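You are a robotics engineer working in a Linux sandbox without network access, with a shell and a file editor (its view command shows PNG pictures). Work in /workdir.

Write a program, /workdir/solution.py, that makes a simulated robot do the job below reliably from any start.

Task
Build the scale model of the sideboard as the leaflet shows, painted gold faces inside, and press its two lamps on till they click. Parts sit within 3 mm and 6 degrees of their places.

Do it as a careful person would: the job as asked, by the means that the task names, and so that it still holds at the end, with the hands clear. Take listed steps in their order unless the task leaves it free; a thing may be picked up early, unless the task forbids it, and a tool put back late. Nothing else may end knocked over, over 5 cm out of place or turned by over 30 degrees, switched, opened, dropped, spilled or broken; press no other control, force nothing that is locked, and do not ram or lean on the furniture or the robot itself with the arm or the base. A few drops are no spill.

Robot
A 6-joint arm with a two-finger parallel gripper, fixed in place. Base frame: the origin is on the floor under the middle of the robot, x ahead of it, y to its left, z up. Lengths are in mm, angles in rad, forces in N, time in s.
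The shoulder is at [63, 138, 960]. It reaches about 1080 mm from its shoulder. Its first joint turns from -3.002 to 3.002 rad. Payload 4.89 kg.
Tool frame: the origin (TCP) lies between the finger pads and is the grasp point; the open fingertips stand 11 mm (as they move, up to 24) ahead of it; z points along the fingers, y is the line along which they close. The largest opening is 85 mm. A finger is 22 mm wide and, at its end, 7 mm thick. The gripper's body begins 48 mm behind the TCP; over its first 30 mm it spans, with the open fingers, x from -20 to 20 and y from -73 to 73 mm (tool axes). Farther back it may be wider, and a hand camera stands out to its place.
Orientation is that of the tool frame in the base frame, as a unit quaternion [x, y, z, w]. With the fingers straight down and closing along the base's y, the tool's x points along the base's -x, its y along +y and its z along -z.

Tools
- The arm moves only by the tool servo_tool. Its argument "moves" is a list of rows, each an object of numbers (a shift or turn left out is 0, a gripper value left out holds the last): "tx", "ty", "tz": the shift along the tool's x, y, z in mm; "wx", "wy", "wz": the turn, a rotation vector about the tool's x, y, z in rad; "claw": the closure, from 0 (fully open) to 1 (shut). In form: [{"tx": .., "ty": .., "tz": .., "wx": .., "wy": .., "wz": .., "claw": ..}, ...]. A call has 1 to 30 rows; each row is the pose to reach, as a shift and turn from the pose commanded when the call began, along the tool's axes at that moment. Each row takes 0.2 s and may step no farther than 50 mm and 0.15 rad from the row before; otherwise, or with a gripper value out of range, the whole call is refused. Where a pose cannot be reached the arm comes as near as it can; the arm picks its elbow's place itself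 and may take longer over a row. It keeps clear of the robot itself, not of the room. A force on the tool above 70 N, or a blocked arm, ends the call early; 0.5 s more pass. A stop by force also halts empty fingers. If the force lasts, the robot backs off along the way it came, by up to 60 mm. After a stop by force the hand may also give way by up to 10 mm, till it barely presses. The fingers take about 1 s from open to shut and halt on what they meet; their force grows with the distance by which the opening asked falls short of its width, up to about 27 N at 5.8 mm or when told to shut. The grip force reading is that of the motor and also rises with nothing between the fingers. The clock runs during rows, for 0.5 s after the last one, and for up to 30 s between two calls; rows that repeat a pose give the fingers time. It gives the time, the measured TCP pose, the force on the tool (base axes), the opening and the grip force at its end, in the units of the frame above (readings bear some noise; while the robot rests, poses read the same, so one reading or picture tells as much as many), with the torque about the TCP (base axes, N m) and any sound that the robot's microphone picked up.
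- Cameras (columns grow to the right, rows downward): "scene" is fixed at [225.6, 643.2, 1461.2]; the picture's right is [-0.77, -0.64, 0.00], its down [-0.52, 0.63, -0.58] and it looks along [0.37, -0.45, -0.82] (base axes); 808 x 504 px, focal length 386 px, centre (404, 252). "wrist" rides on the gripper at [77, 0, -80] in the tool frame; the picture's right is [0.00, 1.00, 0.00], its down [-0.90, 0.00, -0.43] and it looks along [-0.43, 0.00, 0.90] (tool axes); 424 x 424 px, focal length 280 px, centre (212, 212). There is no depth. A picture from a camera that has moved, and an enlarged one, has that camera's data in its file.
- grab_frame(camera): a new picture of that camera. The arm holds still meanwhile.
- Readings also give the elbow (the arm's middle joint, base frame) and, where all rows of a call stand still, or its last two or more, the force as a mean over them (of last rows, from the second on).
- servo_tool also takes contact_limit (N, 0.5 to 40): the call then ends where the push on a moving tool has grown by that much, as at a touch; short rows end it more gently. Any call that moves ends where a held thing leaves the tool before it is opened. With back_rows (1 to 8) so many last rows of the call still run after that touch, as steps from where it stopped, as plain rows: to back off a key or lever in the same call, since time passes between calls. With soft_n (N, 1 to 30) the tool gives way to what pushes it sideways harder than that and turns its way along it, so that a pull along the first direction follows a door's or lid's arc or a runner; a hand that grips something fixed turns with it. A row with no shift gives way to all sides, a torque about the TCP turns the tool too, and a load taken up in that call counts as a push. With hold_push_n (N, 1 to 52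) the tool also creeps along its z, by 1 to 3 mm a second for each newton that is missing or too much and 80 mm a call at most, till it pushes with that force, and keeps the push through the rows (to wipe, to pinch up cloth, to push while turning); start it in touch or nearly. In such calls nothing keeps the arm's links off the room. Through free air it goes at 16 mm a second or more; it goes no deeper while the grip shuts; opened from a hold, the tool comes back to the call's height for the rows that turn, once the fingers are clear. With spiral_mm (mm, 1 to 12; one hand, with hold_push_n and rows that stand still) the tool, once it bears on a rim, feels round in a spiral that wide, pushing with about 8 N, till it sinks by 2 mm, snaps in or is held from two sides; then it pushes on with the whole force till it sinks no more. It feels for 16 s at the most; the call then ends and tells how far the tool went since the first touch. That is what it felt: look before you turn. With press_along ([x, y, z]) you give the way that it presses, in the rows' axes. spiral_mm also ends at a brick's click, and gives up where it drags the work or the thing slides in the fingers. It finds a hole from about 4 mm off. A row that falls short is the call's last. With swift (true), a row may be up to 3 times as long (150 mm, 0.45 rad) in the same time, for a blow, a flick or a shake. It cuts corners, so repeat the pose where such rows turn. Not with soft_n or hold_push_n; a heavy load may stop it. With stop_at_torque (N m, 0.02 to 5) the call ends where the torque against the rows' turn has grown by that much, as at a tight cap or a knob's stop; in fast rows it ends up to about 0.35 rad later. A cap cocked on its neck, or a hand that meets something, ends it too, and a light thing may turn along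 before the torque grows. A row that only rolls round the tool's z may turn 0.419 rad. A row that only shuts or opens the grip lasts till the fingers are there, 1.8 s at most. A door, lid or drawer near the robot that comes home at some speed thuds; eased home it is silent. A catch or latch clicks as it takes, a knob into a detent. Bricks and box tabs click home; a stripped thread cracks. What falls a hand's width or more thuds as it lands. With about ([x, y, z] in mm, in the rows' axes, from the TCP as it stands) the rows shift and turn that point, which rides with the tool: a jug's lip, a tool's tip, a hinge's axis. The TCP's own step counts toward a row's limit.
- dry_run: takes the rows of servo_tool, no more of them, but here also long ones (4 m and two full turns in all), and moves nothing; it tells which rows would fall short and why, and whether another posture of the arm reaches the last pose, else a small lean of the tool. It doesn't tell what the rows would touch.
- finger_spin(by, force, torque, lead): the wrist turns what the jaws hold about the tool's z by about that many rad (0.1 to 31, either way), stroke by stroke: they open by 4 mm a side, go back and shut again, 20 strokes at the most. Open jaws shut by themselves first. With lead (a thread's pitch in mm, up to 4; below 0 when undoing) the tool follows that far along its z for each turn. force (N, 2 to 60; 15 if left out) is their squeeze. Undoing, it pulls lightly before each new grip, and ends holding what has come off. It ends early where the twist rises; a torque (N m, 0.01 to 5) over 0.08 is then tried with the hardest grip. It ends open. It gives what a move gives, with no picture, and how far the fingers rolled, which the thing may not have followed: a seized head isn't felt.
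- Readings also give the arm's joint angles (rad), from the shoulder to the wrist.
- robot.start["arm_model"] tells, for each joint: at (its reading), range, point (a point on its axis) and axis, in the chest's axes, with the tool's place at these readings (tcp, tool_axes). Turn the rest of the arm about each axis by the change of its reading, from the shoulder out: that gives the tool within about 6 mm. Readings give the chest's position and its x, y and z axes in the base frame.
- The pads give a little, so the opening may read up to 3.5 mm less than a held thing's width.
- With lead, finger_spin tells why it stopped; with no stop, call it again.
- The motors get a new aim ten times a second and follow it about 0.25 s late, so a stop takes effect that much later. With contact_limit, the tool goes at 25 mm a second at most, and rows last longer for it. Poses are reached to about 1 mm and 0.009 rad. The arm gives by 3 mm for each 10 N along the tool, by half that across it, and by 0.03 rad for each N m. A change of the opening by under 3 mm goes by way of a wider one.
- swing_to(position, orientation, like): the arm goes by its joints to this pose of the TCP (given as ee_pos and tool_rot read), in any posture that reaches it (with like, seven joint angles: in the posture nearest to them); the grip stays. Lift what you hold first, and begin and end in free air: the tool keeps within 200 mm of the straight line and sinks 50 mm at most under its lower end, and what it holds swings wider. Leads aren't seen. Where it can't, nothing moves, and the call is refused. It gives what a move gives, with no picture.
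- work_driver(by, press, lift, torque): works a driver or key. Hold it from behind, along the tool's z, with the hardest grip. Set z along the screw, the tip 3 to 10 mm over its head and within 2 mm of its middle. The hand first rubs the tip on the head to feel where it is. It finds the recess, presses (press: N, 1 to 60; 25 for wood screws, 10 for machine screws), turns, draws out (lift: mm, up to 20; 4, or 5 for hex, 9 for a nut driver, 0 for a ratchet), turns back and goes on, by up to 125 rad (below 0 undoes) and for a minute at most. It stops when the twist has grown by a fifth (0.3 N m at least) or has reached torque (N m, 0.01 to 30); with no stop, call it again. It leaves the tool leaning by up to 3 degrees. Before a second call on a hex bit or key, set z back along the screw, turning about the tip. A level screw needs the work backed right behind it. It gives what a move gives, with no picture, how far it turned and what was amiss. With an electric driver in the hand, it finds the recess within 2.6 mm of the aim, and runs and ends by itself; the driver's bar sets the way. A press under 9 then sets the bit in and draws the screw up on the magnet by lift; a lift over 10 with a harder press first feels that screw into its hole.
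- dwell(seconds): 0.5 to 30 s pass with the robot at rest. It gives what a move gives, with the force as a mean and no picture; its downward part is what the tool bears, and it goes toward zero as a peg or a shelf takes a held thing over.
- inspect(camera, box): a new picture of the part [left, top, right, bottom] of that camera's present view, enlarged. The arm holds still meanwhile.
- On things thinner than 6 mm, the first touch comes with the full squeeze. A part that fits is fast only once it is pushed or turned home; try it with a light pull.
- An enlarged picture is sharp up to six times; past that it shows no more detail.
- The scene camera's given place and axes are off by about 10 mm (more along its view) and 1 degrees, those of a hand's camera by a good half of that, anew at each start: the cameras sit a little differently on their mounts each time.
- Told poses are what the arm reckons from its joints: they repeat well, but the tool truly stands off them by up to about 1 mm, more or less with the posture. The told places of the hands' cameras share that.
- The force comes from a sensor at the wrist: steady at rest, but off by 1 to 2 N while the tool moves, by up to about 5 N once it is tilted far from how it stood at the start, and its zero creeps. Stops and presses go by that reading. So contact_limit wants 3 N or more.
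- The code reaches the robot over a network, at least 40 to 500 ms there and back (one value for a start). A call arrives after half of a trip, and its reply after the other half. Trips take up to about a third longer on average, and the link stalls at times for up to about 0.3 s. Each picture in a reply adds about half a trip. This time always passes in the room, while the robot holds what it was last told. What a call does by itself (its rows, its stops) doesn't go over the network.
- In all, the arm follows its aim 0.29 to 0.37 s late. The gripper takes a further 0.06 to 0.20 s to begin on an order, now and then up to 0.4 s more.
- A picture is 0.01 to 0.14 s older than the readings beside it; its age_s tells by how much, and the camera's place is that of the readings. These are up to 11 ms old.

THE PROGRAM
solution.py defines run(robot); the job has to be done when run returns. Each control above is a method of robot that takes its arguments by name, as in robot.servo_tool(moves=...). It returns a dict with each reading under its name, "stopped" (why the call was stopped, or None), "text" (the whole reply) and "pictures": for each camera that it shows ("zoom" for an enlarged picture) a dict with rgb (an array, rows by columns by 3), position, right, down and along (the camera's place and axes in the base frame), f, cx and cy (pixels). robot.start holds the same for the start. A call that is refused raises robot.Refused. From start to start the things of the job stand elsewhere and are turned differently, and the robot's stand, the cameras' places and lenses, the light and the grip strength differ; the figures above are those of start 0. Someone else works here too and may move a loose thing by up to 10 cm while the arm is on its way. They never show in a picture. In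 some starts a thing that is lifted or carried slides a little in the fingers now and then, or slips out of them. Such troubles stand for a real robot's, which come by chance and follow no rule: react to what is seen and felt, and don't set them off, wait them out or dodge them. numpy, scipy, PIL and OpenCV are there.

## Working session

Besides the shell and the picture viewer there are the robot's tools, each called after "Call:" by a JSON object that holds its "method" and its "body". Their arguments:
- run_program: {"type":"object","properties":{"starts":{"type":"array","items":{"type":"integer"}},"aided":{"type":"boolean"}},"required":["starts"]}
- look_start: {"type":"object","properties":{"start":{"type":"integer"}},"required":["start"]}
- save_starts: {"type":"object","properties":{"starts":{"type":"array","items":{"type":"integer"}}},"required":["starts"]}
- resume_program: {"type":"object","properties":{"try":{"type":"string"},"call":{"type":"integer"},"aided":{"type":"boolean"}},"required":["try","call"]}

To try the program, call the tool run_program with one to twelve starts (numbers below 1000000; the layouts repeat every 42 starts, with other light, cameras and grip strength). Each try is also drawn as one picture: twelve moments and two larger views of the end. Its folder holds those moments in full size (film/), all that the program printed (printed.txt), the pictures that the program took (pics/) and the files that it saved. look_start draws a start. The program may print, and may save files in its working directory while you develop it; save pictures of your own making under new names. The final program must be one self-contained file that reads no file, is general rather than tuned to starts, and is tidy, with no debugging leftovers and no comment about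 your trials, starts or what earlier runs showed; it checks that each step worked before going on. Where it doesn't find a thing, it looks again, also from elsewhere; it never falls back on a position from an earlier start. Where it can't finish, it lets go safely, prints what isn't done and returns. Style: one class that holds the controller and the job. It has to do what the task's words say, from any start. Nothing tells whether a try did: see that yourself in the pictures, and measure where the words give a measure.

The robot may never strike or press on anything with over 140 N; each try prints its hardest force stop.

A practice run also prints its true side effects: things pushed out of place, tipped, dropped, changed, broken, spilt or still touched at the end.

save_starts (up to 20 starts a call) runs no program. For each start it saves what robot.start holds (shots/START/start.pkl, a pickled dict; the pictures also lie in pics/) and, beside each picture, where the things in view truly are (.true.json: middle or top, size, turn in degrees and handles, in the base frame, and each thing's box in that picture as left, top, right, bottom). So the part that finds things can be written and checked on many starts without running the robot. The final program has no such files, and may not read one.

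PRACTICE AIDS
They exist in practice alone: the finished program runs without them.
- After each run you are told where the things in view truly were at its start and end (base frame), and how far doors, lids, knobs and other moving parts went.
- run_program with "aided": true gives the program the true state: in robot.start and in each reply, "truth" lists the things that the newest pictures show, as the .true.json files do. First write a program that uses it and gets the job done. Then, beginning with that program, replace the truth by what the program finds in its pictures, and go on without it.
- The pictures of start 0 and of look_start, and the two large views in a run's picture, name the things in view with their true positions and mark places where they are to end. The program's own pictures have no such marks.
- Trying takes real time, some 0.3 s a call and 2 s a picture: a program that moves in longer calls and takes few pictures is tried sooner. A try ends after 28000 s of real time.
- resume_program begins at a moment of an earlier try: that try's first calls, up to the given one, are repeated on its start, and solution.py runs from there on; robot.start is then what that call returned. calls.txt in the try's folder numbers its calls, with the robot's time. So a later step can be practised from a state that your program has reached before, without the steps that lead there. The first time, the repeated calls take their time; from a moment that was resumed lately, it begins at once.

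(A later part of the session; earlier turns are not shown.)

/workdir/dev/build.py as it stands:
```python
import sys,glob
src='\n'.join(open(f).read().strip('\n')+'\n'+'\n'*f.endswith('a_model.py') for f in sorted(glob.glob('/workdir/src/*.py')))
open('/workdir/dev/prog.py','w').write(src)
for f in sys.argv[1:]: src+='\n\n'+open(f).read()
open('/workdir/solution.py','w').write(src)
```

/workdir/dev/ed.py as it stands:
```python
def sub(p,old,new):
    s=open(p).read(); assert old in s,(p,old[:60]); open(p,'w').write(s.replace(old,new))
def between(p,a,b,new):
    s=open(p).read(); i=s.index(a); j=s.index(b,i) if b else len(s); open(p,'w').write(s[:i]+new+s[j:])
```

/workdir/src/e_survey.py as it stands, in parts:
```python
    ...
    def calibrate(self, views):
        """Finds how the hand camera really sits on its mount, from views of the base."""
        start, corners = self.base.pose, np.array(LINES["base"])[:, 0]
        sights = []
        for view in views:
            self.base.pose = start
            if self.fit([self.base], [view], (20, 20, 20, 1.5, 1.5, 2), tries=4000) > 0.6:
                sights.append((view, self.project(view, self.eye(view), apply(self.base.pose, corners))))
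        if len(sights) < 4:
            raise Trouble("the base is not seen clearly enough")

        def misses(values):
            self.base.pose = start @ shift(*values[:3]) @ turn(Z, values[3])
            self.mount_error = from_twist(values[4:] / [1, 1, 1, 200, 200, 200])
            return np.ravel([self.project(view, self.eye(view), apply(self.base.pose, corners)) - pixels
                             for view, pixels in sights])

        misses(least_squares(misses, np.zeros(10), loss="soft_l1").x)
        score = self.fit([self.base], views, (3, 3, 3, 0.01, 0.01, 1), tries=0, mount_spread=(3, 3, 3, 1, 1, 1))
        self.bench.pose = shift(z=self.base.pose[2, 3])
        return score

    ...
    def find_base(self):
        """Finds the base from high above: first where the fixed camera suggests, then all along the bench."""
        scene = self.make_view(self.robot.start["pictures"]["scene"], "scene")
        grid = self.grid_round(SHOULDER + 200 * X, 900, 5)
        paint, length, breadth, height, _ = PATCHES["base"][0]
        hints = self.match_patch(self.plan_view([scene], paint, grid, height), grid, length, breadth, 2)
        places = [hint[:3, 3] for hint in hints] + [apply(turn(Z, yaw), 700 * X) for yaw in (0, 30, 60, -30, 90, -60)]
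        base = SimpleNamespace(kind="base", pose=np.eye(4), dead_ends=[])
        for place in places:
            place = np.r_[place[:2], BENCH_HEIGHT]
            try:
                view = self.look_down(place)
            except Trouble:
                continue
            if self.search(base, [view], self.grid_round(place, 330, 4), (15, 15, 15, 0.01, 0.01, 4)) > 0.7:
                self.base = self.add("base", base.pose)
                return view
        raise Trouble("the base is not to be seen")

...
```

```bash
cd /workdir && python3 - <<'E'
import sys
sys.path.insert(0,'dev')
from ed import *
sub('src/e_survey.py','(20, 20, 20, 1.5, 1.5, 2), tries=4000','(35, 35, 35, 1.5, 1.5, 2), tries=12000')
sub('src/e_survey.py','(15, 15, 15, 0.01, 0.01, 4)','(15, 15, 45, 0.01, 0.01, 4)')
E
cat dev/h_cfg.py; python3 dev/build.py dev/h_dbg.py; time python3 dev/replay.py 020_start5 17; tail -3 /tmp/rep/detail.txt
```

```text
DROP_P={}
STOP_AT='end panel'
 lamp [-293.2 -46.5 0.5 92.8 0.1] False
 divider [433.1 12.2 2.2 -116.4 88.1] False
 base v17 True 0.15 [0. 0. 0.]
real	0m31.129s
user	0m30.893s
sys	0m0.432s
```

```bash
cd /workdir && cat src/a_model.py
```

```text
"""Builds the scale model of the sideboard from its kit, in the leaflet's order.

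Poses are 4 x 4 matrices in the robot's base frame; lengths are in mm. Every thing is a
few boxes. The same boxes serve to find it in the pictures and to keep the hand clear of it.
"""
import contextlib
import functools
import itertools
from types import SimpleNamespace

import cv2
import numpy as np
from scipy.ndimage import gaussian_filter1d
from scipy.optimize import least_squares
from scipy.spatial.transform import Rotation

X, Y, Z = np.eye(3)


def unit(v):
    return v / np.linalg.norm(v, axis=-1, keepdims=True)


def shift(x=0.0, y=0.0, z=0.0):
    pose = np.eye(4)
    pose[:3, 3] = x, y, z
    return pose


def turn(axis, degrees):
    pose = np.eye(4)
    pose[:3, :3] = Rotation.from_rotvec(np.radians(degrees) * axis).as_matrix()
    return pose


def frame(origin, x, z):
    """The pose with this origin and z axis whose x axis is nearest to x."""
    z = unit(z)
    x = unit(x - z * (x @ z))
    return np.vstack([np.column_stack([x, np.cross(z, x), z, origin]), [0, 0, 0, 1]])


def from_twist(twist):
    """The pose of a shift (mm) and a rotation vector (rad)."""
    pose = shift(*twist[:3])
    pose[:3, :3] = Rotation.from_rotvec(twist[3:]).as_matrix()
    return pose


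def to_twist(pose):
    return np.r_[pose[:3, 3], Rotation.from_matrix(pose[:3, :3]).as_rotvec()]


def inv(pose):
    return np.linalg.inv(pose)


def apply(pose, points):
    return np.asarray(points, float) @ pose[:3, :3].T + pose[:3, 3]


def box(xs, ys, zs, pose=np.eye(4)):
    """A box as (pose of its middle, half sizes). A single number stands for -n to n."""
    low, high = np.array([sorted((-s, s) if np.isscalar(s) else s) for s in (xs, ys, zs)], float).T
    return pose @ shift(*(low + high) / 2), (high - low) / 2


def drum(radius, zs):
    """An upright cylinder made of boxes."""
    return [box(0.98 * radius, 0.26 * radius, zs, turn(Z, a)) for a in range(0, 180, 30)]


def panel(width, tab):
    """A panel standing on its shoulder, tab below, gold face to +y."""
    return [box(width / 2, 2.5, (0, PANEL_HEIGHT)), box(tab / 2, 2.5, (-TAB, 0))]


def polygon(corners):
    corners = np.array(corners, float)
    return list(zip(corners, np.roll(corners, -1, 0)))


def rectangle(x, y, half_x, half_y, z):
    return polygon([(x + i * half_x, y + j * half_y, z) for i, j in ((-1, -1), (1, -1), (1, 1), (-1, 1))])


def circle(radius, z, x=0.0, sides=36):
    return polygon([(x + radius * np.cos(a), radius * np.sin(a), z) for a in np.arange(sides) * 2 * np.pi / sides])


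def flanks(*profile):
    """The two sides of a round thing with these radii and heights, as seen from its x axis."""
    return [line for side in (1, -1) for line in polygon([(0, side * radius, z) for radius, z in profile])[:-1]]


def corners_of(pose, half):
    return apply(pose, half * np.array(list(itertools.product((-1, 1), repeat=3))))


def edges_of(boxes):
    pairs = [(i, i + bit) for i in range(8) for bit in (1, 2, 4) if not i & bit]
    return [(corners[i], corners[j]) for corners in itertools.starmap(corners_of, boxes) for i, j in pairs]


# ---- the kit
BENCH_HEIGHT = 740.0
DECK, PANEL_HEIGHT, TAB, LEDGE, RACK = 52.0, 62.0, 10.0, 26.0, 16.0
END_X, SIDE_Y, PEG_X, DOOR_XS = 125.4, 27.4, 92.0, (-96.3, -32.1, 32.1, 96.3)
LIP, PEG, SHADE, SHADE_TOP = 9.0, 7.0, 22.0, 88.0
DOORS = ("left door", "right door")
PANELS = ("divider", "end panel", "back panel") + DOORS
RACKS = ("door rack", "shelf board", "end rack", "back rack")
LEAFLET_LEAN = turn(X, -29.5)
SHAPES = {
    "base": [box(131.5, 33.5, (DECK - 12, DECK)), box(150, 55, (0, 15)), box(105, 25, (15, DECK - 12))],
    "divider": panel(49, 34) + [box(21, 7.5, (LEDGE - 5, LEDGE))],
    "end panel": panel(49, 34) + [box(21, (2.5, 7.5), (LEDGE - 5, LEDGE))],
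    "back panel": panel(256, 200),
    "left door": panel(63, 48) + [box((16, 27), (-4.5, -2.5), (55, 58.7))],
    "right door": panel(63, 48) + [box((-27, -16), (-4.5, -2.5), (55, 58.7))],
    "shelf": [box(59.5, 22.5, (0, 5))],
    "top": [box(129, 30, (0, 5)), box(122, 24, (-LIP, 0))]
           + [box((x - 2.3, x + 2.3), 2.3, (5, 5 + PEG)) for x in (-PEG_X, PEG_X)],
    "lamp": drum(SHADE, (60, SHADE_TOP)) + drum(10, (0, 10)) + [box(3.5, 3.5, (10, 60))],
    "door rack": [box(105, 59.5, (0, RACK))],
    "end rack": [box(84.5, 35, (0, RACK))],
    "back rack": [box(134, 18, (0, RACK))],
    "shelf board": [box(89, 64.5, (0, 6)), box((-56, -34), 45, (6, 15)), box((34, 56), 45, (6, 15))],
    "leaflet": [box(210, (0, 2), (0, 303), LEAFLET_LEAN), box(210, (105, 185), (0, 180))],
    "bench": [box(2000, 2000, (-100, 0))],
}
LINES = {kind: edges_of(boxes) for kind, boxes in SHAPES.items()} | {
    "base": rectangle(0, 0, 150, 55, 15) + rectangle(0, 0, 131.5, 33.5, DECK)
            + rectangle(-62.75, 0, 59.15, 23.6, DECK + 0.3) + rectangle(62.75, 0, 59.15, 23.6, DECK + 0.3),
    "shelf board": edges_of(SHAPES["shelf board"][:1]),
    "leaflet": polygon(apply(LEAFLET_LEAN, [(-210, 0, 0), (210, 0, 0), (210, 0, 303), (-210, 0, 303)])),
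    "top": edges_of(SHAPES["top"][:2])
           + [line for x in (-PEG_X, PEG_X) for line in circle(1.25, 5 + PEG, x, 24) + circle(2.5, 5, x, 16)],
    "lamp": circle(SHADE, SHADE_TOP) + circle(SHADE, 60) + circle(10, 0)
            + flanks((SHADE, 60), (SHADE, SHADE_TOP)) + flanks((10, 0), (10.3, 10), (5.2, 27), (5.2, 32), (8, 54)),
}
# What each rack holds (None is an empty slot), and its slots' places and turns.
RACK_SLOTS = {"door rack": (2 * DOORS, [(33, -40, 0), (-65, -40, 0), (-33, 40, 0), (65, 40, 0)]),
              "end rack": (("end panel", "end panel", None), [(-62.5, 0, 90), (0, 0, 90), (62.5, 0, 90)]),
              "back rack": (("back panel",), [(0, 0, 0)])}


def spots(xs, ys, zs):
    return np.array(list(itertools.product(*(np.atleast_1d(s) for s in (xs, ys, zs)))), float)


def faces(width, outside):
    """A panel's paints: gold inside, another outside, and the bare tab."""
    xs, zs = np.linspace(-0.35, 0.35, 5) * width, (8, 14, 34, 42, 48)
    tab = [("wood", side * Y, spots(0.6 * xs, side * 2.5, (-4, -6))) for side in (1, -1)]
    return [("gold", Y, spots(xs, 2.5, zs)), (outside, -Y, spots(xs, -2.5, zs))] + tab


def lying(width, *paints):
    """How a panel shows from above when it lies on one face or the other."""
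    return [(paint, width, PANEL_HEIGHT, 10, turn(X, side) @ shift(0, -np.sign(side) * 2.5, -PANEL_HEIGHT / 2))
            for paint, side in zip(paints, (90, -90))]


# The paints on each thing: which way each faces, and spots that show it.
PAINTS = {
    "divider": faces(49, "gold"),
    "end panel": faces(49, "green"),
    "back panel": faces(256, "green"),
    "left door": faces(63, "green") + [("warm", -Y, spots((18, 20, 21.5, 23, 25), -4.5, 57))],
    "right door": faces(63, "green") + [("warm", -Y, spots((-18, -20, -21.5, -23, -25), -4.5, 57))],
    "shelf": [("gold", side * Z, spots(np.linspace(-50, 50, 7), (-15, 0, 15), 2.5 + 2.5 * side)) for side in (1, -1)],
    "top": [("sheen", Z, spots(np.linspace(-120, 120, 9), (-20, 20), 5)),
            ("warm", -Z, spots(np.linspace(-110, 110, 9), (-15, 15), -LIP))],
    "lamp": [("linen", side * Z, spots((-12, 0, 12), (-12, 12), 74 + 14 * side)) for side in (1, -1)]
            + [("linen", side, SHADE * side + spots(0, 0, (66, 74, 82))) for side in (X, Y, -X, -Y)],
}
# How each thing shows from above: a patch's paint, length, breadth and height, and the thing's pose from it.
PATCHES = {
    "base": [("warm on green", 244, 47, DECK, shift(z=-DECK))],
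    "door rack": [("coloured", 210, 119, RACK, shift(z=-RACK))],
    "end rack": [("coloured", 169, 70, RACK, shift(z=-RACK))],
    "back rack": [("coloured", 268, 50, RACK, shift(0, -7, -RACK))],
    "shelf board": [("coloured", 178, 129, 6, shift(z=-6))],
    "shelf": [("gold", 119, 45, 20, shift(z=-5))],
    "top": [("sheen", 258, 60, LIP + 5, shift(z=-5))],
    "lamp": [("cream", 39, 39, SHADE_TOP, shift(z=-SHADE_TOP))],
    "divider": lying(49, "gold"),
    "end panel": lying(49, "gold", "sheen"),
    "back panel": lying(256, "gold", "sheen"),
    "left door": lying(63, "gold", "sheen"),
    "right door": lying(63, "gold", "sheen"),
}
# The leaflet's steps: each part and its place on the base, whose front is to -y.
STEPS = [("divider", shift(0, 0, DECK) @ turn(Z, 90))]
STEPS += [("end panel", shift(side * END_X, 0, DECK) @ turn(Z, side * 90)) for side in (-1, 1)]
STEPS += [("shelf", shift(side * END_X / 2, 0, DECK + LEDGE)) for side in (-1, 1)]
STEPS += [("back panel", shift(0, SIDE_Y, DECK) @ turn(Z, 180))]
STEPS += [(kind, shift(x, -SIDE_Y, DECK)) for first, kind in enumerate(DOORS) for x in DOOR_XS[first::2]]
STEPS += [("top", shift(0, 0, DECK + PANEL_HEIGHT))]
STEPS += [("lamp", shift(x, 0, DECK + PANEL_HEIGHT + 5.5)) for x in (PEG_X, -PEG_X)]
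# The way by which a part comes in, as poses from its place; the first is where the hand takes aim.
FROM_OUTSIDE = [shift(0, -8, TAB + 6), shift(0, -0.4, TAB + 6)]
ENTRIES = {"divider": [shift(z=TAB + 5)], "end panel": [shift(z=TAB + 5)], "back panel": FROM_OUTSIDE,
           "left door": FROM_OUTSIDE, "right door": FROM_OUTSIDE, "top": [shift(z=LIP + 5)], "lamp": [shift(z=PEG + 4)],
           "shelf": [shift(z=z) @ turn(Y, tilt) for z, tilt in ((60, 18), (23, 18), (16.5, 12), (10, 6), (4, 0))]}
# The turns about its upright axis that leave a part as it was.
SPINS = {"divider": (0, 180), "shelf": (0, 180), "top": (0, 180), "lamp": tuple(range(0, 360, 45))}
# How far (degrees) a part is tipped from upright in each way that it rests on the bench; a ledge props a panel up.
RESTING_TILTS = {kind: (90, -90) for kind in PANELS} | {"divider": (98, -98), "end panel": (90, -98), "lamp": (0, 78.6)}
# The back panel lying on the model with its top edge over the front, where a finger can get under it.
PERCHES = [shift(0, 11, DECK + PANEL_HEIGHT + 2.5) @ turn(X, 90) @ turn(Z, spin) for spin in (0, 180)]
# How far off a rough guess of a part's pose may be: three shifts (mm) and three turns (degrees).
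ANY_WAY = (10, 10, 9, 10, 7, 10)
# The same for the model, as long as nothing has moved it.
UNMOVED = (0.6, 0.6, 0.05, 0.01, 0.01, 0.3)


@functools.cache
def outline(kind):
    """Points along the edges that pictures show of a thing, and the edges' directions there."""
    starts, ends = np.array(LINES[kind]).transpose(1, 0, 2)
    lengths = np.linalg.norm(ends - starts, axis=1)
    counts = np.maximum(np.ceil(lengths * 400 / lengths.sum()), np.clip(lengths // 1.6, 1, 3)).astype(int)
    index = np.repeat(np.arange(len(counts)), counts)
    along = np.concatenate([(np.arange(count) + 0.5) / count for count in counts])
    return starts[index] + along[:, None] * (ends - starts)[index], unit(ends - starts)[index]


# ---- the robot
SHOULDER = np.array([60.0, 0.0, 960.0])
UPPER_ARM, FOREARM, SIDE_OFFSET, WRIST_OFFSET, HAND_LENGTH = 425.0, 392.0, 127.0, 100.0, 242.0
JOINT_LOW = np.array([-2.8, -1.0, 0.3, -0.6, 0.68, -2.95])
JOINT_HIGH = np.array([2.8, 1.7, 2.65, 4.3, 2.46, 2.95])
OPEN, STAND_OFF = 85.3, 42.0
CAMERA_MOUNT = frame([77.0, 0.0, -79.5], Y, np.array([-0.4303, 0.0, 0.9027]))


def finger_tip(width):
    """How far the fingertips stand ahead of the TCP at this opening."""
    return np.sqrt(57.5 ** 2 - (width / 2 - 5.7) ** 2) - 33.0


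def hand_boxes(width):
    """The hand in the tool frame: first the two pads and their backs, then the rest."""
    h, tip = width / 2, finger_tip(width)
    pairs = [(11, (h, h + 7.5), (tip - 38, tip)),
             (7, (h + 7.5, h + 14), (tip - 42, tip - 6.5)),
             (13.5, (h, h + 33), (tip - 60, tip - 39)),
             (19.5, (min(h + 2, 10), max(h + 34, 58)), (-70, tip - 58)),
             (13.5, (10, 72), (-95, -62))]
    boxes = [box(x, (side * y[0], side * y[1]), z) for x, y, z in pairs for side in (-1, 1)]
    return boxes + [box(20, 43, (-105, -48)), box(36, 36, (-200, -100)), box((-56, -32), 14, (-124, -83)),
                    box((36, 72), 8, (-128, -104)), box((63, 104), 18, (-124, -78))]


@functools.cache
def holds(kind):
    """The ways to grip a part, the cheapest first.

    Each has the part's width there, the tool's pose in the part's frame while it holds the part and while it
    comes to it, and the opening that it comes with. Only an exact one is good enough to fit the part with.
    """
    def hold(width, pose, cost):
        return SimpleNamespace(width=width, pose=pose, approach=pose, opening=width + 12, cost=cost, exact=True)

    def by_middle(width, point, across, lean, short=0):
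        """The pads' middle is on the point, or stops this far short of it."""
        pose = frame(point, np.cross(across, -Z), -Z) @ turn(Y, lean)
        return hold(width, pose @ shift(z=11 - finger_tip(width) - short), abs(lean) / 8 + short / 2)

    def by_corner(width, point, across, along, lean, inward, cost):
        """The fingertips reach inward as far as the point."""
        pose = frame(point, np.cross(across, along), along) @ turn(Y, lean)
        aside = -11 * np.sign(round(pose[:3, 0] @ inward, 6))
        return hold(width, pose @ shift(aside, 0, -finger_tip(width)), cost)

    def askew(span, middle, across, inward, lean, skew):
        """Across a flat part that lies aslant, with the fingertips level with its lower edge."""
        sine, cosine = np.abs(turn(X, skew)[2, 1:3])
        across, inward = apply(turn(X, skew), [across, inward])
        way = by_corner(span * cosine + 5 * sine, middle + (span / 2 * sine + 1.5) * inward, across, inward, lean,
                        inward, 9 + abs(lean) / 15 + abs(skew) / 15)
        way.exact = False
        return way

    ways, signs, pinch = [], (1, -1), (PANEL_HEIGHT - 11) * Z
    if kind == "back panel":
        ways += [by_middle(5, pinch - side * 30 * X, side * Y, lean) for side in signs for lean in (27, 20)]
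        for side, skew in itertools.product(signs, (35, -35)):
            scoop = by_middle(5, pinch, side * Y, 0)
            scoop.approach = shift(z=52) @ turn(X, skew) @ shift(z=-52) @ scoop.pose
            scoop.opening, scoop.cost, scoop.exact = 34, 12, False
            ways.append(scoop)
    elif kind in PANELS:
        ways += [by_middle(5, pinch, side * Y, lean) for side in signs for lean in (0, 9, -9, 18, -18, 27, -27)]
        for side, way, lean, height, past in itertools.product(
                signs, signs, (38, 44, 50, 57, 65, 78, 90, 105, 120, 140), (36, 48, 24), (2.5, 0.8, -0.8)):
            inward, cost = side * way * Y, 6 + abs(height - 36) / 10 - 0.7 * past
            ways.append(by_corner(2 * SHAPES[kind][0][1][0], (2.5 + past) * inward + height * Z, side * X, -Z,
                                  way * lean, inward, cost))
    if kind in PANELS:
        span, middle = PANEL_HEIGHT + TAB, (PANEL_HEIGHT - TAB) / 2 * Z
        for side, inward, lean in itertools.product((Z, -Z), (Y, -Y), (0, 15, -15, 35, -35, 55, -55)):
            ways += [by_corner(span, middle + (2.5 + past) * inward, side, inward, lean, inward,
                               7 + abs(lean) / 15 - past / 2) for past in (5, 2, -0.8)]
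            if abs(lean) < 40:
                ways += [askew(span, middle, side, inward, lean, skew) for skew in (8, -8, 16, -16, 24, -24)]
    if kind == "shelf":
        ways += [by_corner(45, [x, 0, -past], side * Y, -Z, lean, -Z, abs(lean) / 8 + abs(x) / 10 - 1.5 * past)
                 for side in signs for lean in (0, 12, -12, 22, -22) for x in (0, 20, -20) for past in (6.5, 3, -0.8)]
        ways += [askew(45, 2.5 * Z, side * Y, -Z, lean, way * skew)
                 for side in signs for way in signs for lean in (0, 25, -25) for skew in (10, 20, 30, 40)]
    if kind == "top":
        ways += [by_corner(60, [-side * x, 0, -past], side * Y, -Z, 0, -Z, abs(x - 32) / 16 - 1.5 * past)
                 for side in signs for x in (32, 0, 60) for past in (5, -0.8)]
        ways += [askew(60, 2.5 * Z, side * Y, -Z, 0, skew) for side in signs for skew in (15, -15, 28, -28)]
    if kind == "lamp":
        leans = ((0, 0), (12, 0), (25, 0), (45, 5), (60, 5), (80, 5), (100, 5), (125, 12), (140, 12))
        ways += [by_middle(2 * SHADE, (SHADE_TOP - 14) * Z, apply(turn(Z, spin), Y), side * lean, short)
                 for spin in range(0, 360, 15) for side in signs for lean, short in leans]
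    return sorted(ways, key=lambda way: way.cost)


class Trouble(Exception):
    """A step did not work out. The weight tells how much patience that uses up."""

    def __init__(self, message, weight=1):
        super().__init__(message)
        self.weight = weight
```

Call:
{"method": "run_program", "body": {"starts": [94,88,89,90,91,93], "aided": true}}

```text
start 94: the program ran to its end; ended at 903 s after 409 calls; force stops 0; side effects: none; picture: runs/039_start94/film.png
truly, at the start (base frame, mm): model end panel middle [790.0, 384.0, 782.0], turned 45.0 degrees; model end panel middle [879.0, 295.0, 782.0], turned -135.0 degrees; model divider middle [872.0, 409.0, 747.0], turned 124.0 degrees; model shelf middle [714.0, 283.0, 757.0], turned 45.0 degrees; model shelf middle [777.0, 225.0, 757.0], turned 50.0 degrees; long model panel middle [661.0, 576.0, 782.0], turned -45.0 degrees; left-hand model door middle [399.0, 696.0, 782.0], turned -45.0 degrees; left-hand model door middle [409.0, 798.0, 782.0], turned -45.0 degrees; right-hand model door middle [328.0, 767.0, 782.0], turned -45.0 degrees; right-hand model door middle [477.0, 731.0, 782.0], turned -45.0 degrees; model top middle [493.0, 357.0, 751.0], turned 145.0 degrees; model lamp middle [233.0, 593.0, 784.0], turned -108.0 degrees; model lamp middle [375.0, 501.0, 784.0], turned -42.0 degrees
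truly, at the end (base frame, mm): left-hand model door middle [481.0, 532.0, 818.0], turned -45.0 degrees; left-hand model door middle [572.0, 441.0, 818.0], turned -45.0 degrees; right-hand model door middle [618.0, 396.0, 818.0], turned -45.0 degrees; right-hand model door middle [526.0, 487.0, 818.0], turned -45.0 degrees; model top middle [571.0, 485.0, 857.0], turned 136.0 degrees; model lamp middle [505.0, 549.0, 904.0], turned -75.0 degrees; model lamp middle [636.0, 421.0, 904.0], turned 74.0 degrees; model base middle [569.0, 484.0, 766.0], turned -45.0 degrees
 find_model #151
The sideboard is built.
JUDGE 0.0 0.1 0.9 0.9 2.2 2.3 0.2 0.4 0.4 1.0 2.7 2.8 1.1
t 902.6 cpu 109 calls 409 pics 151

start 88: the program ran to its end; ended at 1600 s after 657 calls; force stops 0; side effects: none; picture: runs/039_start88/film.png
truly, at the start (base frame, mm): model end panel middle [826.0, 278.0, 782.0], turned 45.0 degrees; model end panel middle [914.0, 189.0, 782.0], turned -135.0 degrees; model divider middle [750.0, 510.0, 747.0], turned 145.0 degrees; model shelf middle [750.0, 171.0, 757.0], turned 39.0 degrees; model shelf middle [813.0, 113.0, 757.0], turned 45.0 degrees; long model panel middle [697.0, 470.0, 782.0], turned -45.0 degrees; left-hand model door middle [434.0, 590.0, 782.0], turned -45.0 degrees; left-hand model door middle [445.0, 692.0, 782.0], turned -45.0 degrees; right-hand model door middle [363.0, 660.0, 782.0], turned -45.0 degrees; right-hand model door middle [512.0, 625.0, 782.0], turned -45.0 degrees; model top middle [473.0, 326.0, 751.0], turned -42.0 degrees; model lamp middle [305.0, 475.0, 784.0], turned -12.0 degrees; model lamp middle [213.0, 614.0, 784.0], turned 118.0 degrees; model base middle [605.0, 378.0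, 766.0], turned -45.0 degrees
truly, at the end (base frame, mm): model end panel middle [517.0, 466.0, 818.0], turned -135.0 degrees; long model panel middle [624.0, 399.0, 818.0], turned -45.0 degrees; left-hand model door middle [515.0, 427.0, 818.0], turned -45.0 degrees; left-hand model door middle [607.0, 337.0, 818.0], turned -45.0 degrees; right-hand model door middle [652.0, 292.0, 818.0], turned -45.0 degrees; right-hand model door middle [561.0, 382.0, 818.0], turned -45.0 degrees; model top middle [604.0, 380.0, 856.0], turned -45.0 degrees; model lamp middle [670.0, 316.0, 904.0], turned 98.0 degrees; model lamp middle [539.0, 445.0, 904.0], turned 103.0 degrees; model base middle [604.0, 380.0, 766.0], turned -45.0 degrees
 find_model #97
 LOST #220 back panel w5 at [0. 35. 98.]
 study v80 back panel True 0.53 [ -0.9 50.1 17.4 -180. 89.4] true-est [-1.1 0.4 -1.2] tilt 90/89
 nudge #242
 nudge #256
 study v86 back panel False 0.30 [-23.3 144.6 17.5 0. 90.3] true-est [0.9 0.6 1.] tilt 90/90
 LOST #287 back panel w72.0 at [-30. 79. 159.]
 study v103 back panel True 0.59 [-44.3 84.5 17.6 168.1 89.6] true-est [-1.2 0.2 -0.7] tilt 89/90
 study v114 back panel False 0.45 [ 0.2 11.5 116.5 0.2 90.2] true-est [0.9 -0.4 0.9] tilt 90/90
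 review #448
 LOST #534 right door w5 at [-369. 31. 51.]
 study v181 right door True 0.70 [-368.4 30. 15.8 0. 0.9] true-est [1.4 -0.6 0.2] tilt 0/1
The sideboard is built.
JUDGE 0.0 0.9 0.1 0.9 2.2 0.7 1.3 0.4 0.7 0.2 0.5 1.4 0.1
t 1600.0 cpu 411 calls 657 pics 224

start 89: the program ran to its end; ended at 727 s after 372 calls; force stops 0; side effects: none; picture: runs/039_start89/film.png
truly, at the start (base frame, mm): model end panel middle [755.0, 278.0, 782.0], turned 45.0 degrees; model end panel middle [843.0, 189.0, 782.0], turned -135.0 degrees; model divider middle [839.0, 106.0, 748.0], turned -161.0 degrees; model shelf middle [679.0, 177.0, 757.0], turned 45.0 degrees; model shelf middle [742.0, 113.0, 757.0], turned 45.0 degrees; long model panel middle [626.0, 470.0, 782.0], turned -45.0 degrees; left-hand model door middle [363.0, 590.0, 782.0], turned -45.0 degrees; left-hand model door middle [374.0, 692.0, 782.0], turned -45.0 degrees; right-hand model door middle [293.0, 660.0, 782.0], turned -45.0 degrees; right-hand model door middle [441.0, 625.0, 782.0], turned -45.0 degrees; model top middle [460.0, 254.0, 751.0], turned -40.0 degrees; model lamp middle [352.0, 788.0, 784.0], turned 109.0 degrees; model lamp middle [294.0, 553.0, 784.0], turned 158.0 degrees; model base middle [534.0, 378.0, 766.0], turned -45.0 degrees
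truly, at the end (base frame, mm): model end panel middle [447.0, 465.0, 818.0], turned -135.0 degrees; long model panel middle [553.0, 398.0, 818.0], turned -45.0 degrees; left-hand model door middle [446.0, 426.0, 818.0], turned -45.0 degrees; left-hand model door middle [536.0, 336.0, 818.0], turned -45.0 degrees; right-hand model door middle [582.0, 290.0, 818.0], turned -45.0 degrees; right-hand model door middle [491.0, 381.0, 818.0], turned -45.0 degrees; model top middle [534.0, 379.0, 856.0], turned -45.0 degrees; model lamp middle [469.0, 444.0, 904.0], turned 64.0 degrees; model lamp middle [599.0, 313.0, 904.0], turned 95.0 degrees; model base middle [534.0, 378.0, 766.0], turned -45.0 degrees
The sideboard is built.
JUDGE 0.0 0.1 0.1 1.1 0.7 0.7 0.2 1.0 0.4 0.2 1.1 0.1 0.9
t 726.9 cpu 80 calls 372 pics 134

start 90: the program ran to its end; ended at 796 s after 380 calls; force stops 0; side effects: none; picture: runs/039_start90/film.png
truly, at the start (base frame, mm): model end panel middle [861.0, 384.0, 782.0], turned 45.0 degrees; model end panel middle [949.0, 295.0, 782.0], turned -135.0 degrees; model divider middle [654.0, 268.0, 747.0], turned 126.0 degrees; model shelf middle [781.0, 288.0, 757.0], turned 44.0 degrees; model shelf middle [849.0, 219.0, 757.0], turned 45.0 degrees; long model panel middle [732.0, 576.0, 782.0], turned -45.0 degrees; left-hand model door middle [470.0, 696.0, 782.0], turned -45.0 degrees; left-hand model door middle [480.0, 798.0, 782.0], turned -45.0 degrees; right-hand model door middle [399.0, 767.0, 782.0], turned -45.0 degrees; right-hand model door middle [547.0, 731.0, 782.0], turned -45.0 degrees; model top middle [529.0, 422.0, 751.0], turned -37.0 degrees; model lamp middle [347.0, 610.0, 784.0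], turned 49.0 degrees; model lamp middle [573.0, 783.0, 784.0], turned 102.0 degrees
truly, at the end (base frame, mm): model end panel middle [553.0, 570.0, 818.0], turned -135.0 degrees; left-hand model door middle [551.0, 531.0, 818.0], turned -45.0 degrees; left-hand model door middle [642.0, 441.0, 818.0], turned -44.0 degrees; right-hand model door middle [688.0, 396.0, 818.0], turned -45.0 degrees; right-hand model door middle [597.0, 486.0, 818.0], turned -45.0 degrees; model top middle [640.0, 483.0, 856.0], turned -45.0 degrees; model lamp middle [574.0, 548.0, 904.0], turned 161.0 degrees; model lamp middle [705.0, 418.0, 904.0], turned 57.0 degrees; model base middle [640.0, 484.0, 766.0], turned -45.0 degrees
 find_model #305
The sideboard is built.
JUDGE 0.0 0.9 0.1 2.2 0.7 0.5 1.3 0.7 0.7 0.2 1.1 0.9 1.4
t 795.3 cpu 88 calls 380 pics 134

start 91: the program ran to its end; ended at 948 s after 424 calls; force stops 0; side effects: none; picture: runs/039_start91/film.png
truly, at the start (base frame, mm): model end panel middle [719.0, 384.0, 782.0], turned 45.0 degrees; model end panel middle [808.0, 295.0, 782.0], turned -135.0 degrees; model divider middle [757.0, 445.0, 747.0], turned 57.0 degrees; model shelf middle [640.0, 278.0, 757.0], turned 44.0 degrees; model shelf middle [708.0, 224.0, 757.0], turned 50.0 degrees; long model panel middle [590.0, 576.0, 782.0], turned -45.0 degrees; left-hand model door middle [328.0, 696.0, 782.0], turned -45.0 degrees; left-hand model door middle [339.0, 798.0, 782.0], turned -45.0 degrees; right-hand model door middle [257.0, 767.0, 782.0], turned -45.0 degrees; right-hand model door middle [406.0, 731.0, 782.0], turned -45.0 degrees; model top middle [431.0, 363.0, 751.0], turned -55.0 degrees; model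 lamp middle [266.0, 539.0, 784.0], turned -5.0 degrees; model lamp middle [162.0, 698.0, 784.0], turned -166.0 degrees; model base middle [499.0, 484.0, 766.0], turned -45.0 degrees
truly, at the end (base frame, mm): model end panel middle [411.0, 571.0, 818.0], turned -135.0 degrees; long model panel middle [518.0, 504.0, 818.0], turned -45.0 degrees; left-hand model door middle [410.0, 532.0, 818.0], turned -45.0 degrees; left-hand model door middle [501.0, 442.0, 818.0], turned -45.0 degrees; right-hand model door middle [546.0, 396.0, 818.0], turned -45.0 degrees; right-hand model door middle [455.0, 487.0, 818.0], turned -45.0 degrees; model top middle [499.0, 485.0, 856.0], turned -45.0 degrees; model lamp middle [564.0, 420.0, 904.0], turned -22.0 degrees; model lamp middle [433.0, 550.0, 904.0], turned -118.0 degrees; model base middle [499.0, 484.0, 766.0], turned -45.0 degrees
 LOST #118 end panel w5 at [285. 72. 112.]
 study v52 end panel True 0.64 [308.6 75.2 19.1 -64.7 90.3] true-est [-0.8 0.5 0.1] tilt 90/90
The sideboard is built.
JUDGE 1.0 1.1 0.9 1.1 1.5 0.7 0.8 1.0 1.3 1.0 1.1 1.1 1.3
t 947.4 cpu 156 calls 424 pics 155

start 93: the program ran to its end; ended at 865 s after 401 calls; force stops 0; side effects: none; picture: runs/039_start93/film.png
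truly, at the start (base frame, mm): model end panel middle [826.0, 136.0, 782.0], turned 45.0 degrees; model end panel middle [914.0, 48.0, 782.0], turned -135.0 degrees; model divider middle [688.0, -47.0, 747.0], turned -100.0 degrees; model shelf middle [750.0, 35.0, 757.0], turned 45.0 degrees; model shelf middle [813.0, -28.0, 757.0], turned 45.0 degrees; long model panel middle [697.0, 329.0, 782.0], turned -45.0 degrees; left-hand model door middle [434.0, 448.0, 782.0], turned -45.0 degrees; left-hand model door middle [445.0, 551.0, 782.0], turned -45.0 degrees; right-hand model door middle [363.0, 519.0, 782.0], turned -45.0 degrees; right-hand model door middle [512.0, 484.0, 782.0], turned -45.0 degrees; model top middle [507.0, 157.0, 751.0], turned -50.0 degrees; model lamp middle [313.0, 400.0, 784.0], turned -173.0 degrees; model lamp middle [635.0, 650.0, 784.0], turned 114.0 degrees
truly, at the end (base frame, mm): model end panel middle [517.0, 324.0, 818.0], turned -135.0 degrees; long model panel middle [624.0, 256.0, 818.0], turned -45.0 degrees; left-hand model door middle [516.0, 285.0, 818.0], turned -45.0 degrees; left-hand model door middle [607.0, 194.0, 818.0], turned -45.0 degrees; right-hand model door middle [652.0, 149.0, 818.0], turned -45.0 degrees; right-hand model door middle [562.0, 240.0, 818.0], turned -45.0 degrees; model top middle [604.0, 238.0, 856.0], turned -45.0 degrees; model lamp middle [669.0, 172.0, 904.0], turned -63.0 degrees; model lamp middle [539.0, 303.0, 904.0], turned 115.0 degrees; model base middle [605.0, 237.0, 766.0], turned -45.0 degrees
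 LOST #281 right door w5 at [-369. 30. 51.]
 study v102 right door True 0.74 [-369.1 30.5 15.4 0.1 0.9] true-est [-0.9 -0.5 0.8] tilt 0/1
The sideboard is built.
JUDGE 0.0 1.1 0.1 0.9 1.6 0.5 0.8 0.7 0.4 1.0 1.5 1.1 1.3
t 864.9 cpu 133 calls 401 pics 143
```

```bash
cd /workdir; tail -70 runs/039_start94/detail.txt; cat dev/h_dbg.py
```

```text
 base v106 True 0.69 [0. 0.2 0.]
 seated right door v106 True [0.76, 0.78] [0.4 0.1 0.6] true-est [-1.7 -0.8 0.4] tilt 0/0 t 676.3
right door #301 (5, ([0. , 0. , 64.4]), (-1.0), 0.0, 'base')
 pre v107 0.72 [-370.2 32.7 16.3 -0.3 0.1]
 pre v108 0.82 [-370. 32.3 16.3 0. 0.1]
 grasp v109 #308 0.72 [-0.7 0.6 0.] true-est [-1.4 -0.6 0.2] tilt 0/0
 grasp v110 #311 0.79 [-0.7 0.7 0.] true-est [-1.7 0. -0.2] tilt 0/0
 base v111 True 0.74 [-0. -0.3 -0.1]
 grasp v112 #314 0.65 [-0.7 0.7 0.] true-est [-1.9 0. 0.7] tilt 0/0
 grasp v113 #316 0.75 [-0.7 0.8 0.] true-est [-1.6 0.1 0.4] tilt 0/0
 grasp v114 #318 0.70 [-0.7 0.8 0.] true-est [-1.7 0. 0.6] tilt 0/0
 grasp v115 #320 0.66 [-0.7 0.8 0.] true-est [-1.5 -0.1 0.7] tilt 0/0
 grasp v116 #322 0.61 [-0.7 0.8 0.] true-est [-1.6 -0. 0.6] tilt 0/0
 grasp v117 #324 0.72 [-0.7 0.8 0.] true-est [-1. -0.6 0.5] tilt 0/0
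 home right door #325 True [0.1 0.1 -0. -0.1 -0.1 0.2]
 base v118 True 0.7 [0. -0.5 0.1]
 seated right door v118 True [0.76, 0.76] [0.1 -0. 0.5] true-est [-1.1 -0. 0.5] tilt 0/1 t 724.9
 base v119 True 0.61 [-0. 0.2 0.]
 base v120 True 0.88 [-0.1 0.2 -0.]
 base v121 True 0.64 [-0.2 0. 0.]
 id top [0.66, 0.66, 0.66, 0.65]
 id top [0.66, 0.66, 0.66, 0.66]
 study v121 top True 0.66 [ 35.7 -144.4 9. 10.2 0.1] true-est [-1.8 0.5 1.] tilt 0/0
top #335 (60, ([-32. , 0. , 14.1]), (-1.0), -7.5, 'base')
 pre v122 0.72 [ 35.8 -143.7 9. 10.3 0.1]
 pre v123 0.68 [ 35.7 -144.3 9. 10.4 0.1]
 grasp v124 #343 0.46 [-0.3 -0.4 0.2] true-est [-1.7 0.4 1.] tilt 0/0
 grasp v125 #346 0.54 [-0.3 -0.2 1.] true-est [-1.1 -0.2 0.9] tilt 0/1
 base v126 True 0.58 [-0. 0. 0.]
 grasp v127 #349 0.52 [-0.3 -0.2 1.1] true-est [-1.6 0. 0.9] tilt 1/0
 home top #350 True [0.7 0.2 5.7 0.1 -0.3 0.]
 base v128 True 0.82 [0.1 0.2 0.]
 seated top v128 True [0.62, 0.65] [0.3 0.5 0.5] true-est [-0.6 -0.2 1.5] tilt 0/0 t 783.4
 base v129 True 0.65 [0. -0. -0.]
 base v130 True 0.65 [0. -0. -0.]
 base v131 True 0.65 [0. -0. -0.]
 id lamp [0.8, 0.8, 0.8, 0.8]
 id lamp [0.8, 0.8, 0.8, 0.8]
 study v131 lamp True 0.80 [-149.4 -124.6 0.1 -67.5 0.1] true-est [-0.6 -1.8 -0.1] tilt 0/0
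lamp #360 (44.0, ([0. , 0. , 85.1]), (-1.0), 0.0, 'base')
 pre v132 0.85 [-149.7 -124.6 0.1 -66.8 0.1]
 pre v133 0.80 [-149.7 -124.9 0.1 -66.6 0.1]
 grasp v134 #368 0.67 [-0.4 0.1 -0.] true-est [-1.1 -1.4 -0.1] tilt 0/0
 grasp v135 #372 0.74 [0. 1.6 0.2] true-est [-1. 0.4 0.2] tilt 0/0
 base v136 True 0.88 [0. -0.3 -0.]
 grasp v138 #376 0.81 [0.1 1.5 0.2] true-est [-0.6 0.7 -0.1] tilt 0/0
 #377 the force on the tool changed by as much as was asked; the commanded pose now lies w=43.5 snap
 home lamp #377 True [-0.7 -0.1 1.5 0.1 0.1 0.1]
 seated lamp v138 True [0.81, 0.81] [0. 0. 0.] true-est [-0.6 -0.3 0.5] tilt 0/0 t 843.1
 base v139 True 0.81 [-0. 0. 0.]
 base v140 True 0.81 [-0. 0. 0.]
 base v141 True 0.81 [-0. 0. 0.]
 id lamp [0.77, 0.77, 0.77, 0.77]
 id lamp [0.78, 0.78, 0.77, 0.77]
 study v141 lamp True 0.78 [-315.7 -158.1 0.1 56.5 0.] true-est [-1.1 1. -0.1] tilt 0/0
lamp #385 (44.0, ([0. , 0. , 85.1]), (-1.0), 0.0, 'base')
 pre v142 0.83 [-315.7 -158.1 0.1 56.7 0.]
 pre v143 0.78 [-315.4 -157.9 0.1 56.6 0.]
 grasp v144 #392 0.47 [0.2 1.2 -0.1] true-est [-1.6 0.9 -0.1] tilt 1/0
 grasp v145 #395 0.53 [0.5 0.8 -0.1] true-est [-0.2 1.4 -0.1] tilt 1/0
 base v146 True 0.89 [0.1 0.5 -0.]
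 grasp v148 #399 0.55 [0.6 0.7 -0.1] true-est [-0. 1.2 0.1] tilt 1/0
 grasp v149 #401 0.55 [0.6 0.7 -0.1] true-est [-0.1 1.2 -0.2] tilt 1/0
 grasp v150 #403 0.56 [0.6 0.7 -0.1] true-est [-0.2 1.3 -0.8] tilt 1/0
 #404 the force on the tool changed by as much as was asked; the commanded pose now lies w=43.5 snap
 home lamp #404 True [-0.8 -0.5 0.9 -0.3 0. -0.1]
 seated lamp v150 True [0.56, 0.56] [0. 0. 0.] true-est [-0.5 0.6 0.5] tilt 0/0 t 900.0
The sideboard is built.
JUDGE 0.0 0.1 0.9 0.9 2.2 2.3 0.2 0.4 0.4 1.0 2.7 2.8 1.1
t 902.6 cpu 109 calls 409 pics 151
import pickle,time,traceback
np.set_printoptions(precision=1,suppress=True,linewidth=170)
B=SideboardBuilder; B.scores=[0]; B.best=0
import builtins,re
DET=open('detail.txt','w')
def det(*a):
    t=re.sub(r' +',' ',' '.join(map(str,a)).replace('np.float64','').replace('array','').replace('[ ','[').replace(' ]',']')); DET.write(t+'\n'); DET.flush(); return t
def print(*a,**k):
    t=det(*a)
    if 'slipped out' not in t: builtins.print(t[:150].replace('; trying again',''))
    if 'study' in t and 'True' in t: LOSS[0]=0
def _ov(b,view,things,label):
    S=2;im=cv2.resize(np.clip(view.rgb[...,::-1],0,255).astype(np.uint8),None,fx=S,fy=S,interpolation=cv2.INTER_CUBIC)
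    for t in things:
        if t.kind=='bench': continue
        _,px,_=b.seen_edges(view,t)
        for x,y in (px+0.5)*S-0.5: cv2.circle(im,(int(x*16),int(y*16)),14,(255,0,255) if t is things[0] else (255,255,0),-1,cv2.LINE_AA,4)
    cv2.putText(im,label,(4,24),cv2.FONT_HERSHEY_SIMPLEX,0.8,(0,255,255),2,cv2.LINE_AA); return im
def tw(T): t=to_twist(T); t[3:]=np.degrees(t[3:]); return t
def state(b): return dict(things=[(t.kind,t.pose.copy(),getattr(t,'sure',0)) for t in b.things],lost=[t.lost for t in b.things],steps=[([i for i,t in enumerate(b.things) if t is s.part],s.done) for s in b.steps],hold_i=[i for i,h in enumerate(holds(b.held.kind)) if h is b.hold] if b.held else [],mount=b.mount_error,white=dict(b.white),tool=b.tool,grasp=b.grasp,bias=b.reading_bias,
    held=[i for i,t in enumerate(b.things) if t is b.held],built=[[i for i,t in enumerate(b.things) if t is q][0] for q in b.built],slots=[(r.kind,s) for r,s in b.slots],bare=b.bare_spots,call=NC[0])
LOSS=[0]; TRUTH=[[]]; QUIET=[0]; NC=[0]; LOG=[]; NV=[0]
class Rob:
    def __init__(s,r): s._r=r; s.start=r.start; s.Refused=r.Refused
    def __getattr__(s,n):
        f=getattr(s._r,n)
        def g(**k):
            NC[0]+=1; r=f(**k); tr=r.get('truth'); TRUTH[0]=(tr.get('things',[]) if isinstance(tr,dict) else tr) if tr else TRUTH[0]
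            if n=='servo_tool' and not QUIET[0] and (r['stopped'] and 'as much as was asked' not in r['stopped'] or r.get('heard')): det(f'    #{NC[0]} {str(r["stopped"])[17:100]} w={r["width"]}',r.get('heard',''))
            return r
        return g
_shoot=B.shoot
def shoot(b,*a,**k):
    v=_shoot(b,*a,**k); NV[0]+=1; v.n=NV[0]; b.last=v
    LOG.append(dict(n=v.n,view=SimpleNamespace(rgb=v.rgb.astype(np.uint8),told=v.told,camera=v.camera,width=v.width,f=v.f,centre=v.centre),state=state(b),truth=TRUTH[0])); return v
B.shoot=shoot
def snap(b,name,first=None):
    th=([first] if first else [])+b.others(first); cv2.imwrite(f'v{b.last.n:03}_{name.replace(" ","")}.jpg',_ov(b,b.last,th,f'{b.last.n} {name}'))
def rel(b,t): T=inv(b.base.pose)@t.pose; return np.r_[T[:3,3],np.degrees(np.arctan2(T[1,0],T[0,0])),np.degrees(np.arccos(np.clip(T[2,2],-1,1)))]
def wrap(name,after):
    f=getattr(B,name)
    def g(b,*a,**k):
        pre=(b.base.pose.copy() if b.base else None); r=f(b,*a,**k); after(b,r,pre,*a); return r
    setattr(B,name,g)
_fit=B.fit
def fit(b,things,views,*a,**k):
    r=_fit(b,things,views,*a,**k); b.scores=(getattr(b,'scores',[])+[round(r,2)])[-2:]
    if traceback.extract_stack()[-2].name=='confirm': det(f'  pre v{b.last.n} {r:.2f}',rel(b,things[0])); snap(b,'pre '+things[0].kind,things[0])
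    return r
B.fit=fit
wrap('survey',lambda b,r,pre:(det('mount',tw(b.mount_error),'base',b.base.pose[:3,3],len(b.bare_spots)),[det(' ',t.kind,rel(b,t),t.sure) for t in b.things[2:] if t.kind not in RACKS]))
wrap('read_rack',lambda b,r,pre,rack:snap(b,rack.kind))
wrap('study',lambda b,r,pre,p,*a:((det if r and b.base and not LOSS[0] else print)(f'  study v{b.last.n} {p.kind} {r} {b.best:.2f}',rel(b,p),terr(b,p)),snap(b,'study '+p.kind,p)))
NAME={'divider':'divider','end panel':'end panel','back panel':'long','left door':'left-hand','right door':'right-hand','shelf':'shelf','top':'top','lamp':'lamp'}
MID={'divider':(0,0,26),'end panel':(0,2.5,26),'back panel':(0,0,26),'left door':(0,-1,26),'right door':(0,-1,26),'shelf':(0,0,2.5),'top':(0,0,1.5),'lamp':(0,0,44.5)}
def terr(b,p):
    c=apply(p.pose,MID[p.kind]); ts=[t for t in TRUTH[0] if NAME[p.kind] in t['name']]
    if not ts: return ''
    t=min(ts,key=lambda t:np.linalg.norm(np.array(t['centre'])-c))
    return f"true-est {p.pose[:3,:3].T@(np.array(t['centre'])-c)} tilt {t.get('tilt')}/{np.degrees(np.arccos(min(1,p.pose[2,2]))):.0f}"
wrap('measure_grasp',lambda b,r,pre,v,*sl:(det(f'  grasp v{b.last.n} #{NC[0]} {r:.2f}',tw(b.grasp@b.hold.pose)[[0,2,4]],terr(b,b.held)),snap(b,'aim '+b.held.kind,b.held)))
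wrap('push_home',lambda b,r,pre,p,g,h:(det if r else print)(f'  home {p.kind} #{NC[0]} {r}',tw(inv(g)@p.pose)))
wrap('check',lambda b,r,pre,q:((det if r else print)(f'  seated {q.kind} v{b.last.n} {r} {b.scores}',np.array(b.misfit(q.part,q.seat)),terr(b,q.part),'t',b.reading['t']),snap(b,'check '+q.kind,q.part)))
wrap('rummage',lambda b,r,pre,p,pl:(det(f'  rummage v{b.last.n} {p.kind} {r} {b.best:.2f}',rel(b,p),terr(b,p)),snap(b,'rum '+p.kind,p)))
for _n in ('shove','drag'): wrap(_n,lambda b,r,pre,p,w,_n=_n:r and det(f'  {_n}',b.base.pose[:3,:3].T@w,'tool z',b.tool[2,2].round(2)))
wrap('touch',lambda b,r,pre,t:det(f'  touch #{NC[0]} {r:.1f}',b.reading['force']))
wrap('feel_seated',lambda b,r,pre,p,s:(det if r else print)(f'  felt {p.kind} {r}'))
for _n in ('nudge','regrip','review','set_down','find_model'): wrap(_n,lambda b,r,pre,*a,_n=_n:print(f'  {_n} #{NC[0]}'))
wrap('plan',lambda b,r,pre,p,seat,*a:any(f.name=='helps' for f in traceback.extract_stack()) or det(f'{p.kind} #{NC[0]}',None if r is None else (r[0].width,tw(r[0].pose)[:3],(p.pose@r[0].pose)[2,2].round(2),round(r[0].cost,1),r[1][0].kind)))
wrap('follow_base',lambda b,r,pre,v:det(f'  base v{b.last.n} {r} {max(b.scores)}',tw(inv(pre)@b.base.pose)[[0,1,5]]))
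_send=B.send
def send(b,*a,**k):
    p=b.held
    if p: t0=p.taken_from; z0=b.tool[:3,3].copy(); tz=(t0@inv(b.grasp))[:3,3]
    try: return _send(b,*a,**k)
    except Trouble as e:
        if p: print(f'  LOST #{NC[0]} {p.kind} w{b.hold.width} at',rel(b,p)[:3].round()); LOSS[0]=1
        raise
B.send=send
_rank=B.rank
def rank(b,thing,views,spread,guesses):
    r=_rank(b,thing,views,spread,guesses); b.best=r[0][0]
    if thing.kind in MID: det('   id',thing.kind,[round(float(x[0]),2) for x in r[:4]])
    return r
B.rank=rank
def judge(b):
    if not b.base: return
    b.shoot()
    if not TRUTH[0]: return
    base=[t for t in TRUTH[0] if 'base' in t['name']]
    if not base: return print('JUDGE no base')
    T=shift(*base[0]['centre'][:2],740)@turn(Z,base[0]['yaw']); out=[]
    for k,seat in STEPS:
        c=apply(T@seat,MID[k]); ts=[t for t in TRUTH[0] if NAME[k] in t['name']]
        t=min(ts,key=lambda t:np.linalg.norm(np.array(t['centre'])-c)) if ts else None
        out.append('%.1f'%np.linalg.norm(np.array(t['centre'])-c) if t else '?')
    print('JUDGE',*out)
def unplain(o):
    if isinstance(o,tuple) and len(o)==2 and isinstance(o[0],str) and o[0]=='nd': return np.array(o[1])
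    if isinstance(o,tuple) and len(o)==2 and isinstance(o[0],str) and o[0]=='ns': return SimpleNamespace(**unplain(o[1]))
    if isinstance(o,dict): return {k:unplain(v) for k,v in o.items()}
    if isinstance(o,(list,tuple)): return type(o)(unplain(v) for v in o)
    return o
def restore(rob):
    st=unplain(RES); w=dict(st['wrist']); w['rgb']=np.zeros(w['rgb'],np.uint8)
    rob.start=dict(rob.start); rob.start['pictures']=dict(wrist=w); b=B(rob)
    b.things=[]
    for k,p,s in st['things']: b.add(k,p).sure=s
    b.bench=b.things[0]; b.base=b.things[1]; b.mount_error=st['mount']; b.white=st['white']; b.tool=b.measured=st['tool']; b.grasp=st['grasp']; b.reading_bias=st['bias']
    b.held=b.things[st['held'][0]] if st['held'] else None; b.built=[b.things[i] for i in st['built']]; b.slots=[(b.of_kind(k)[0],s) for k,s in st['slots']]; b.bare_spots=st['bare']
    for t,l in zip(b.things,st['lost']): t.lost=l
    for q,(i,d) in zip(b.steps,st['steps']): q.part=b.things[i[0]] if i else None; q.done=d
    if b.held: b.hold=holds(b.held.kind)[st['hold_i'][0]]
    NC[0]=st['call']; NV[0]=st['n']; B.survey=lambda b:None
    return b
def run(robot):
    rob=Rob(robot); b=restore(rob) if 'RES' in globals() else B(rob); t=time.process_time()
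    try: globals().get('experiment',B.run)(b)
    except Exception: builtins.print(traceback.format_exc()[-700:])
    judge(b); print('t',b.reading['t'],'cpu',round(time.process_time()-t),'calls',NC[0],'pics',NV[0])
    pickle.dump(dict(log=LOG,start=rob.start,end=state(b)),open('log.pkl','wb'))

_adv0=B.advance
def advance0(b,step):
    if time.process_time()>1100: step.tries=99; raise Trouble('dev time limit')
    return _adv0(b,step)
B.advance=advance0
```

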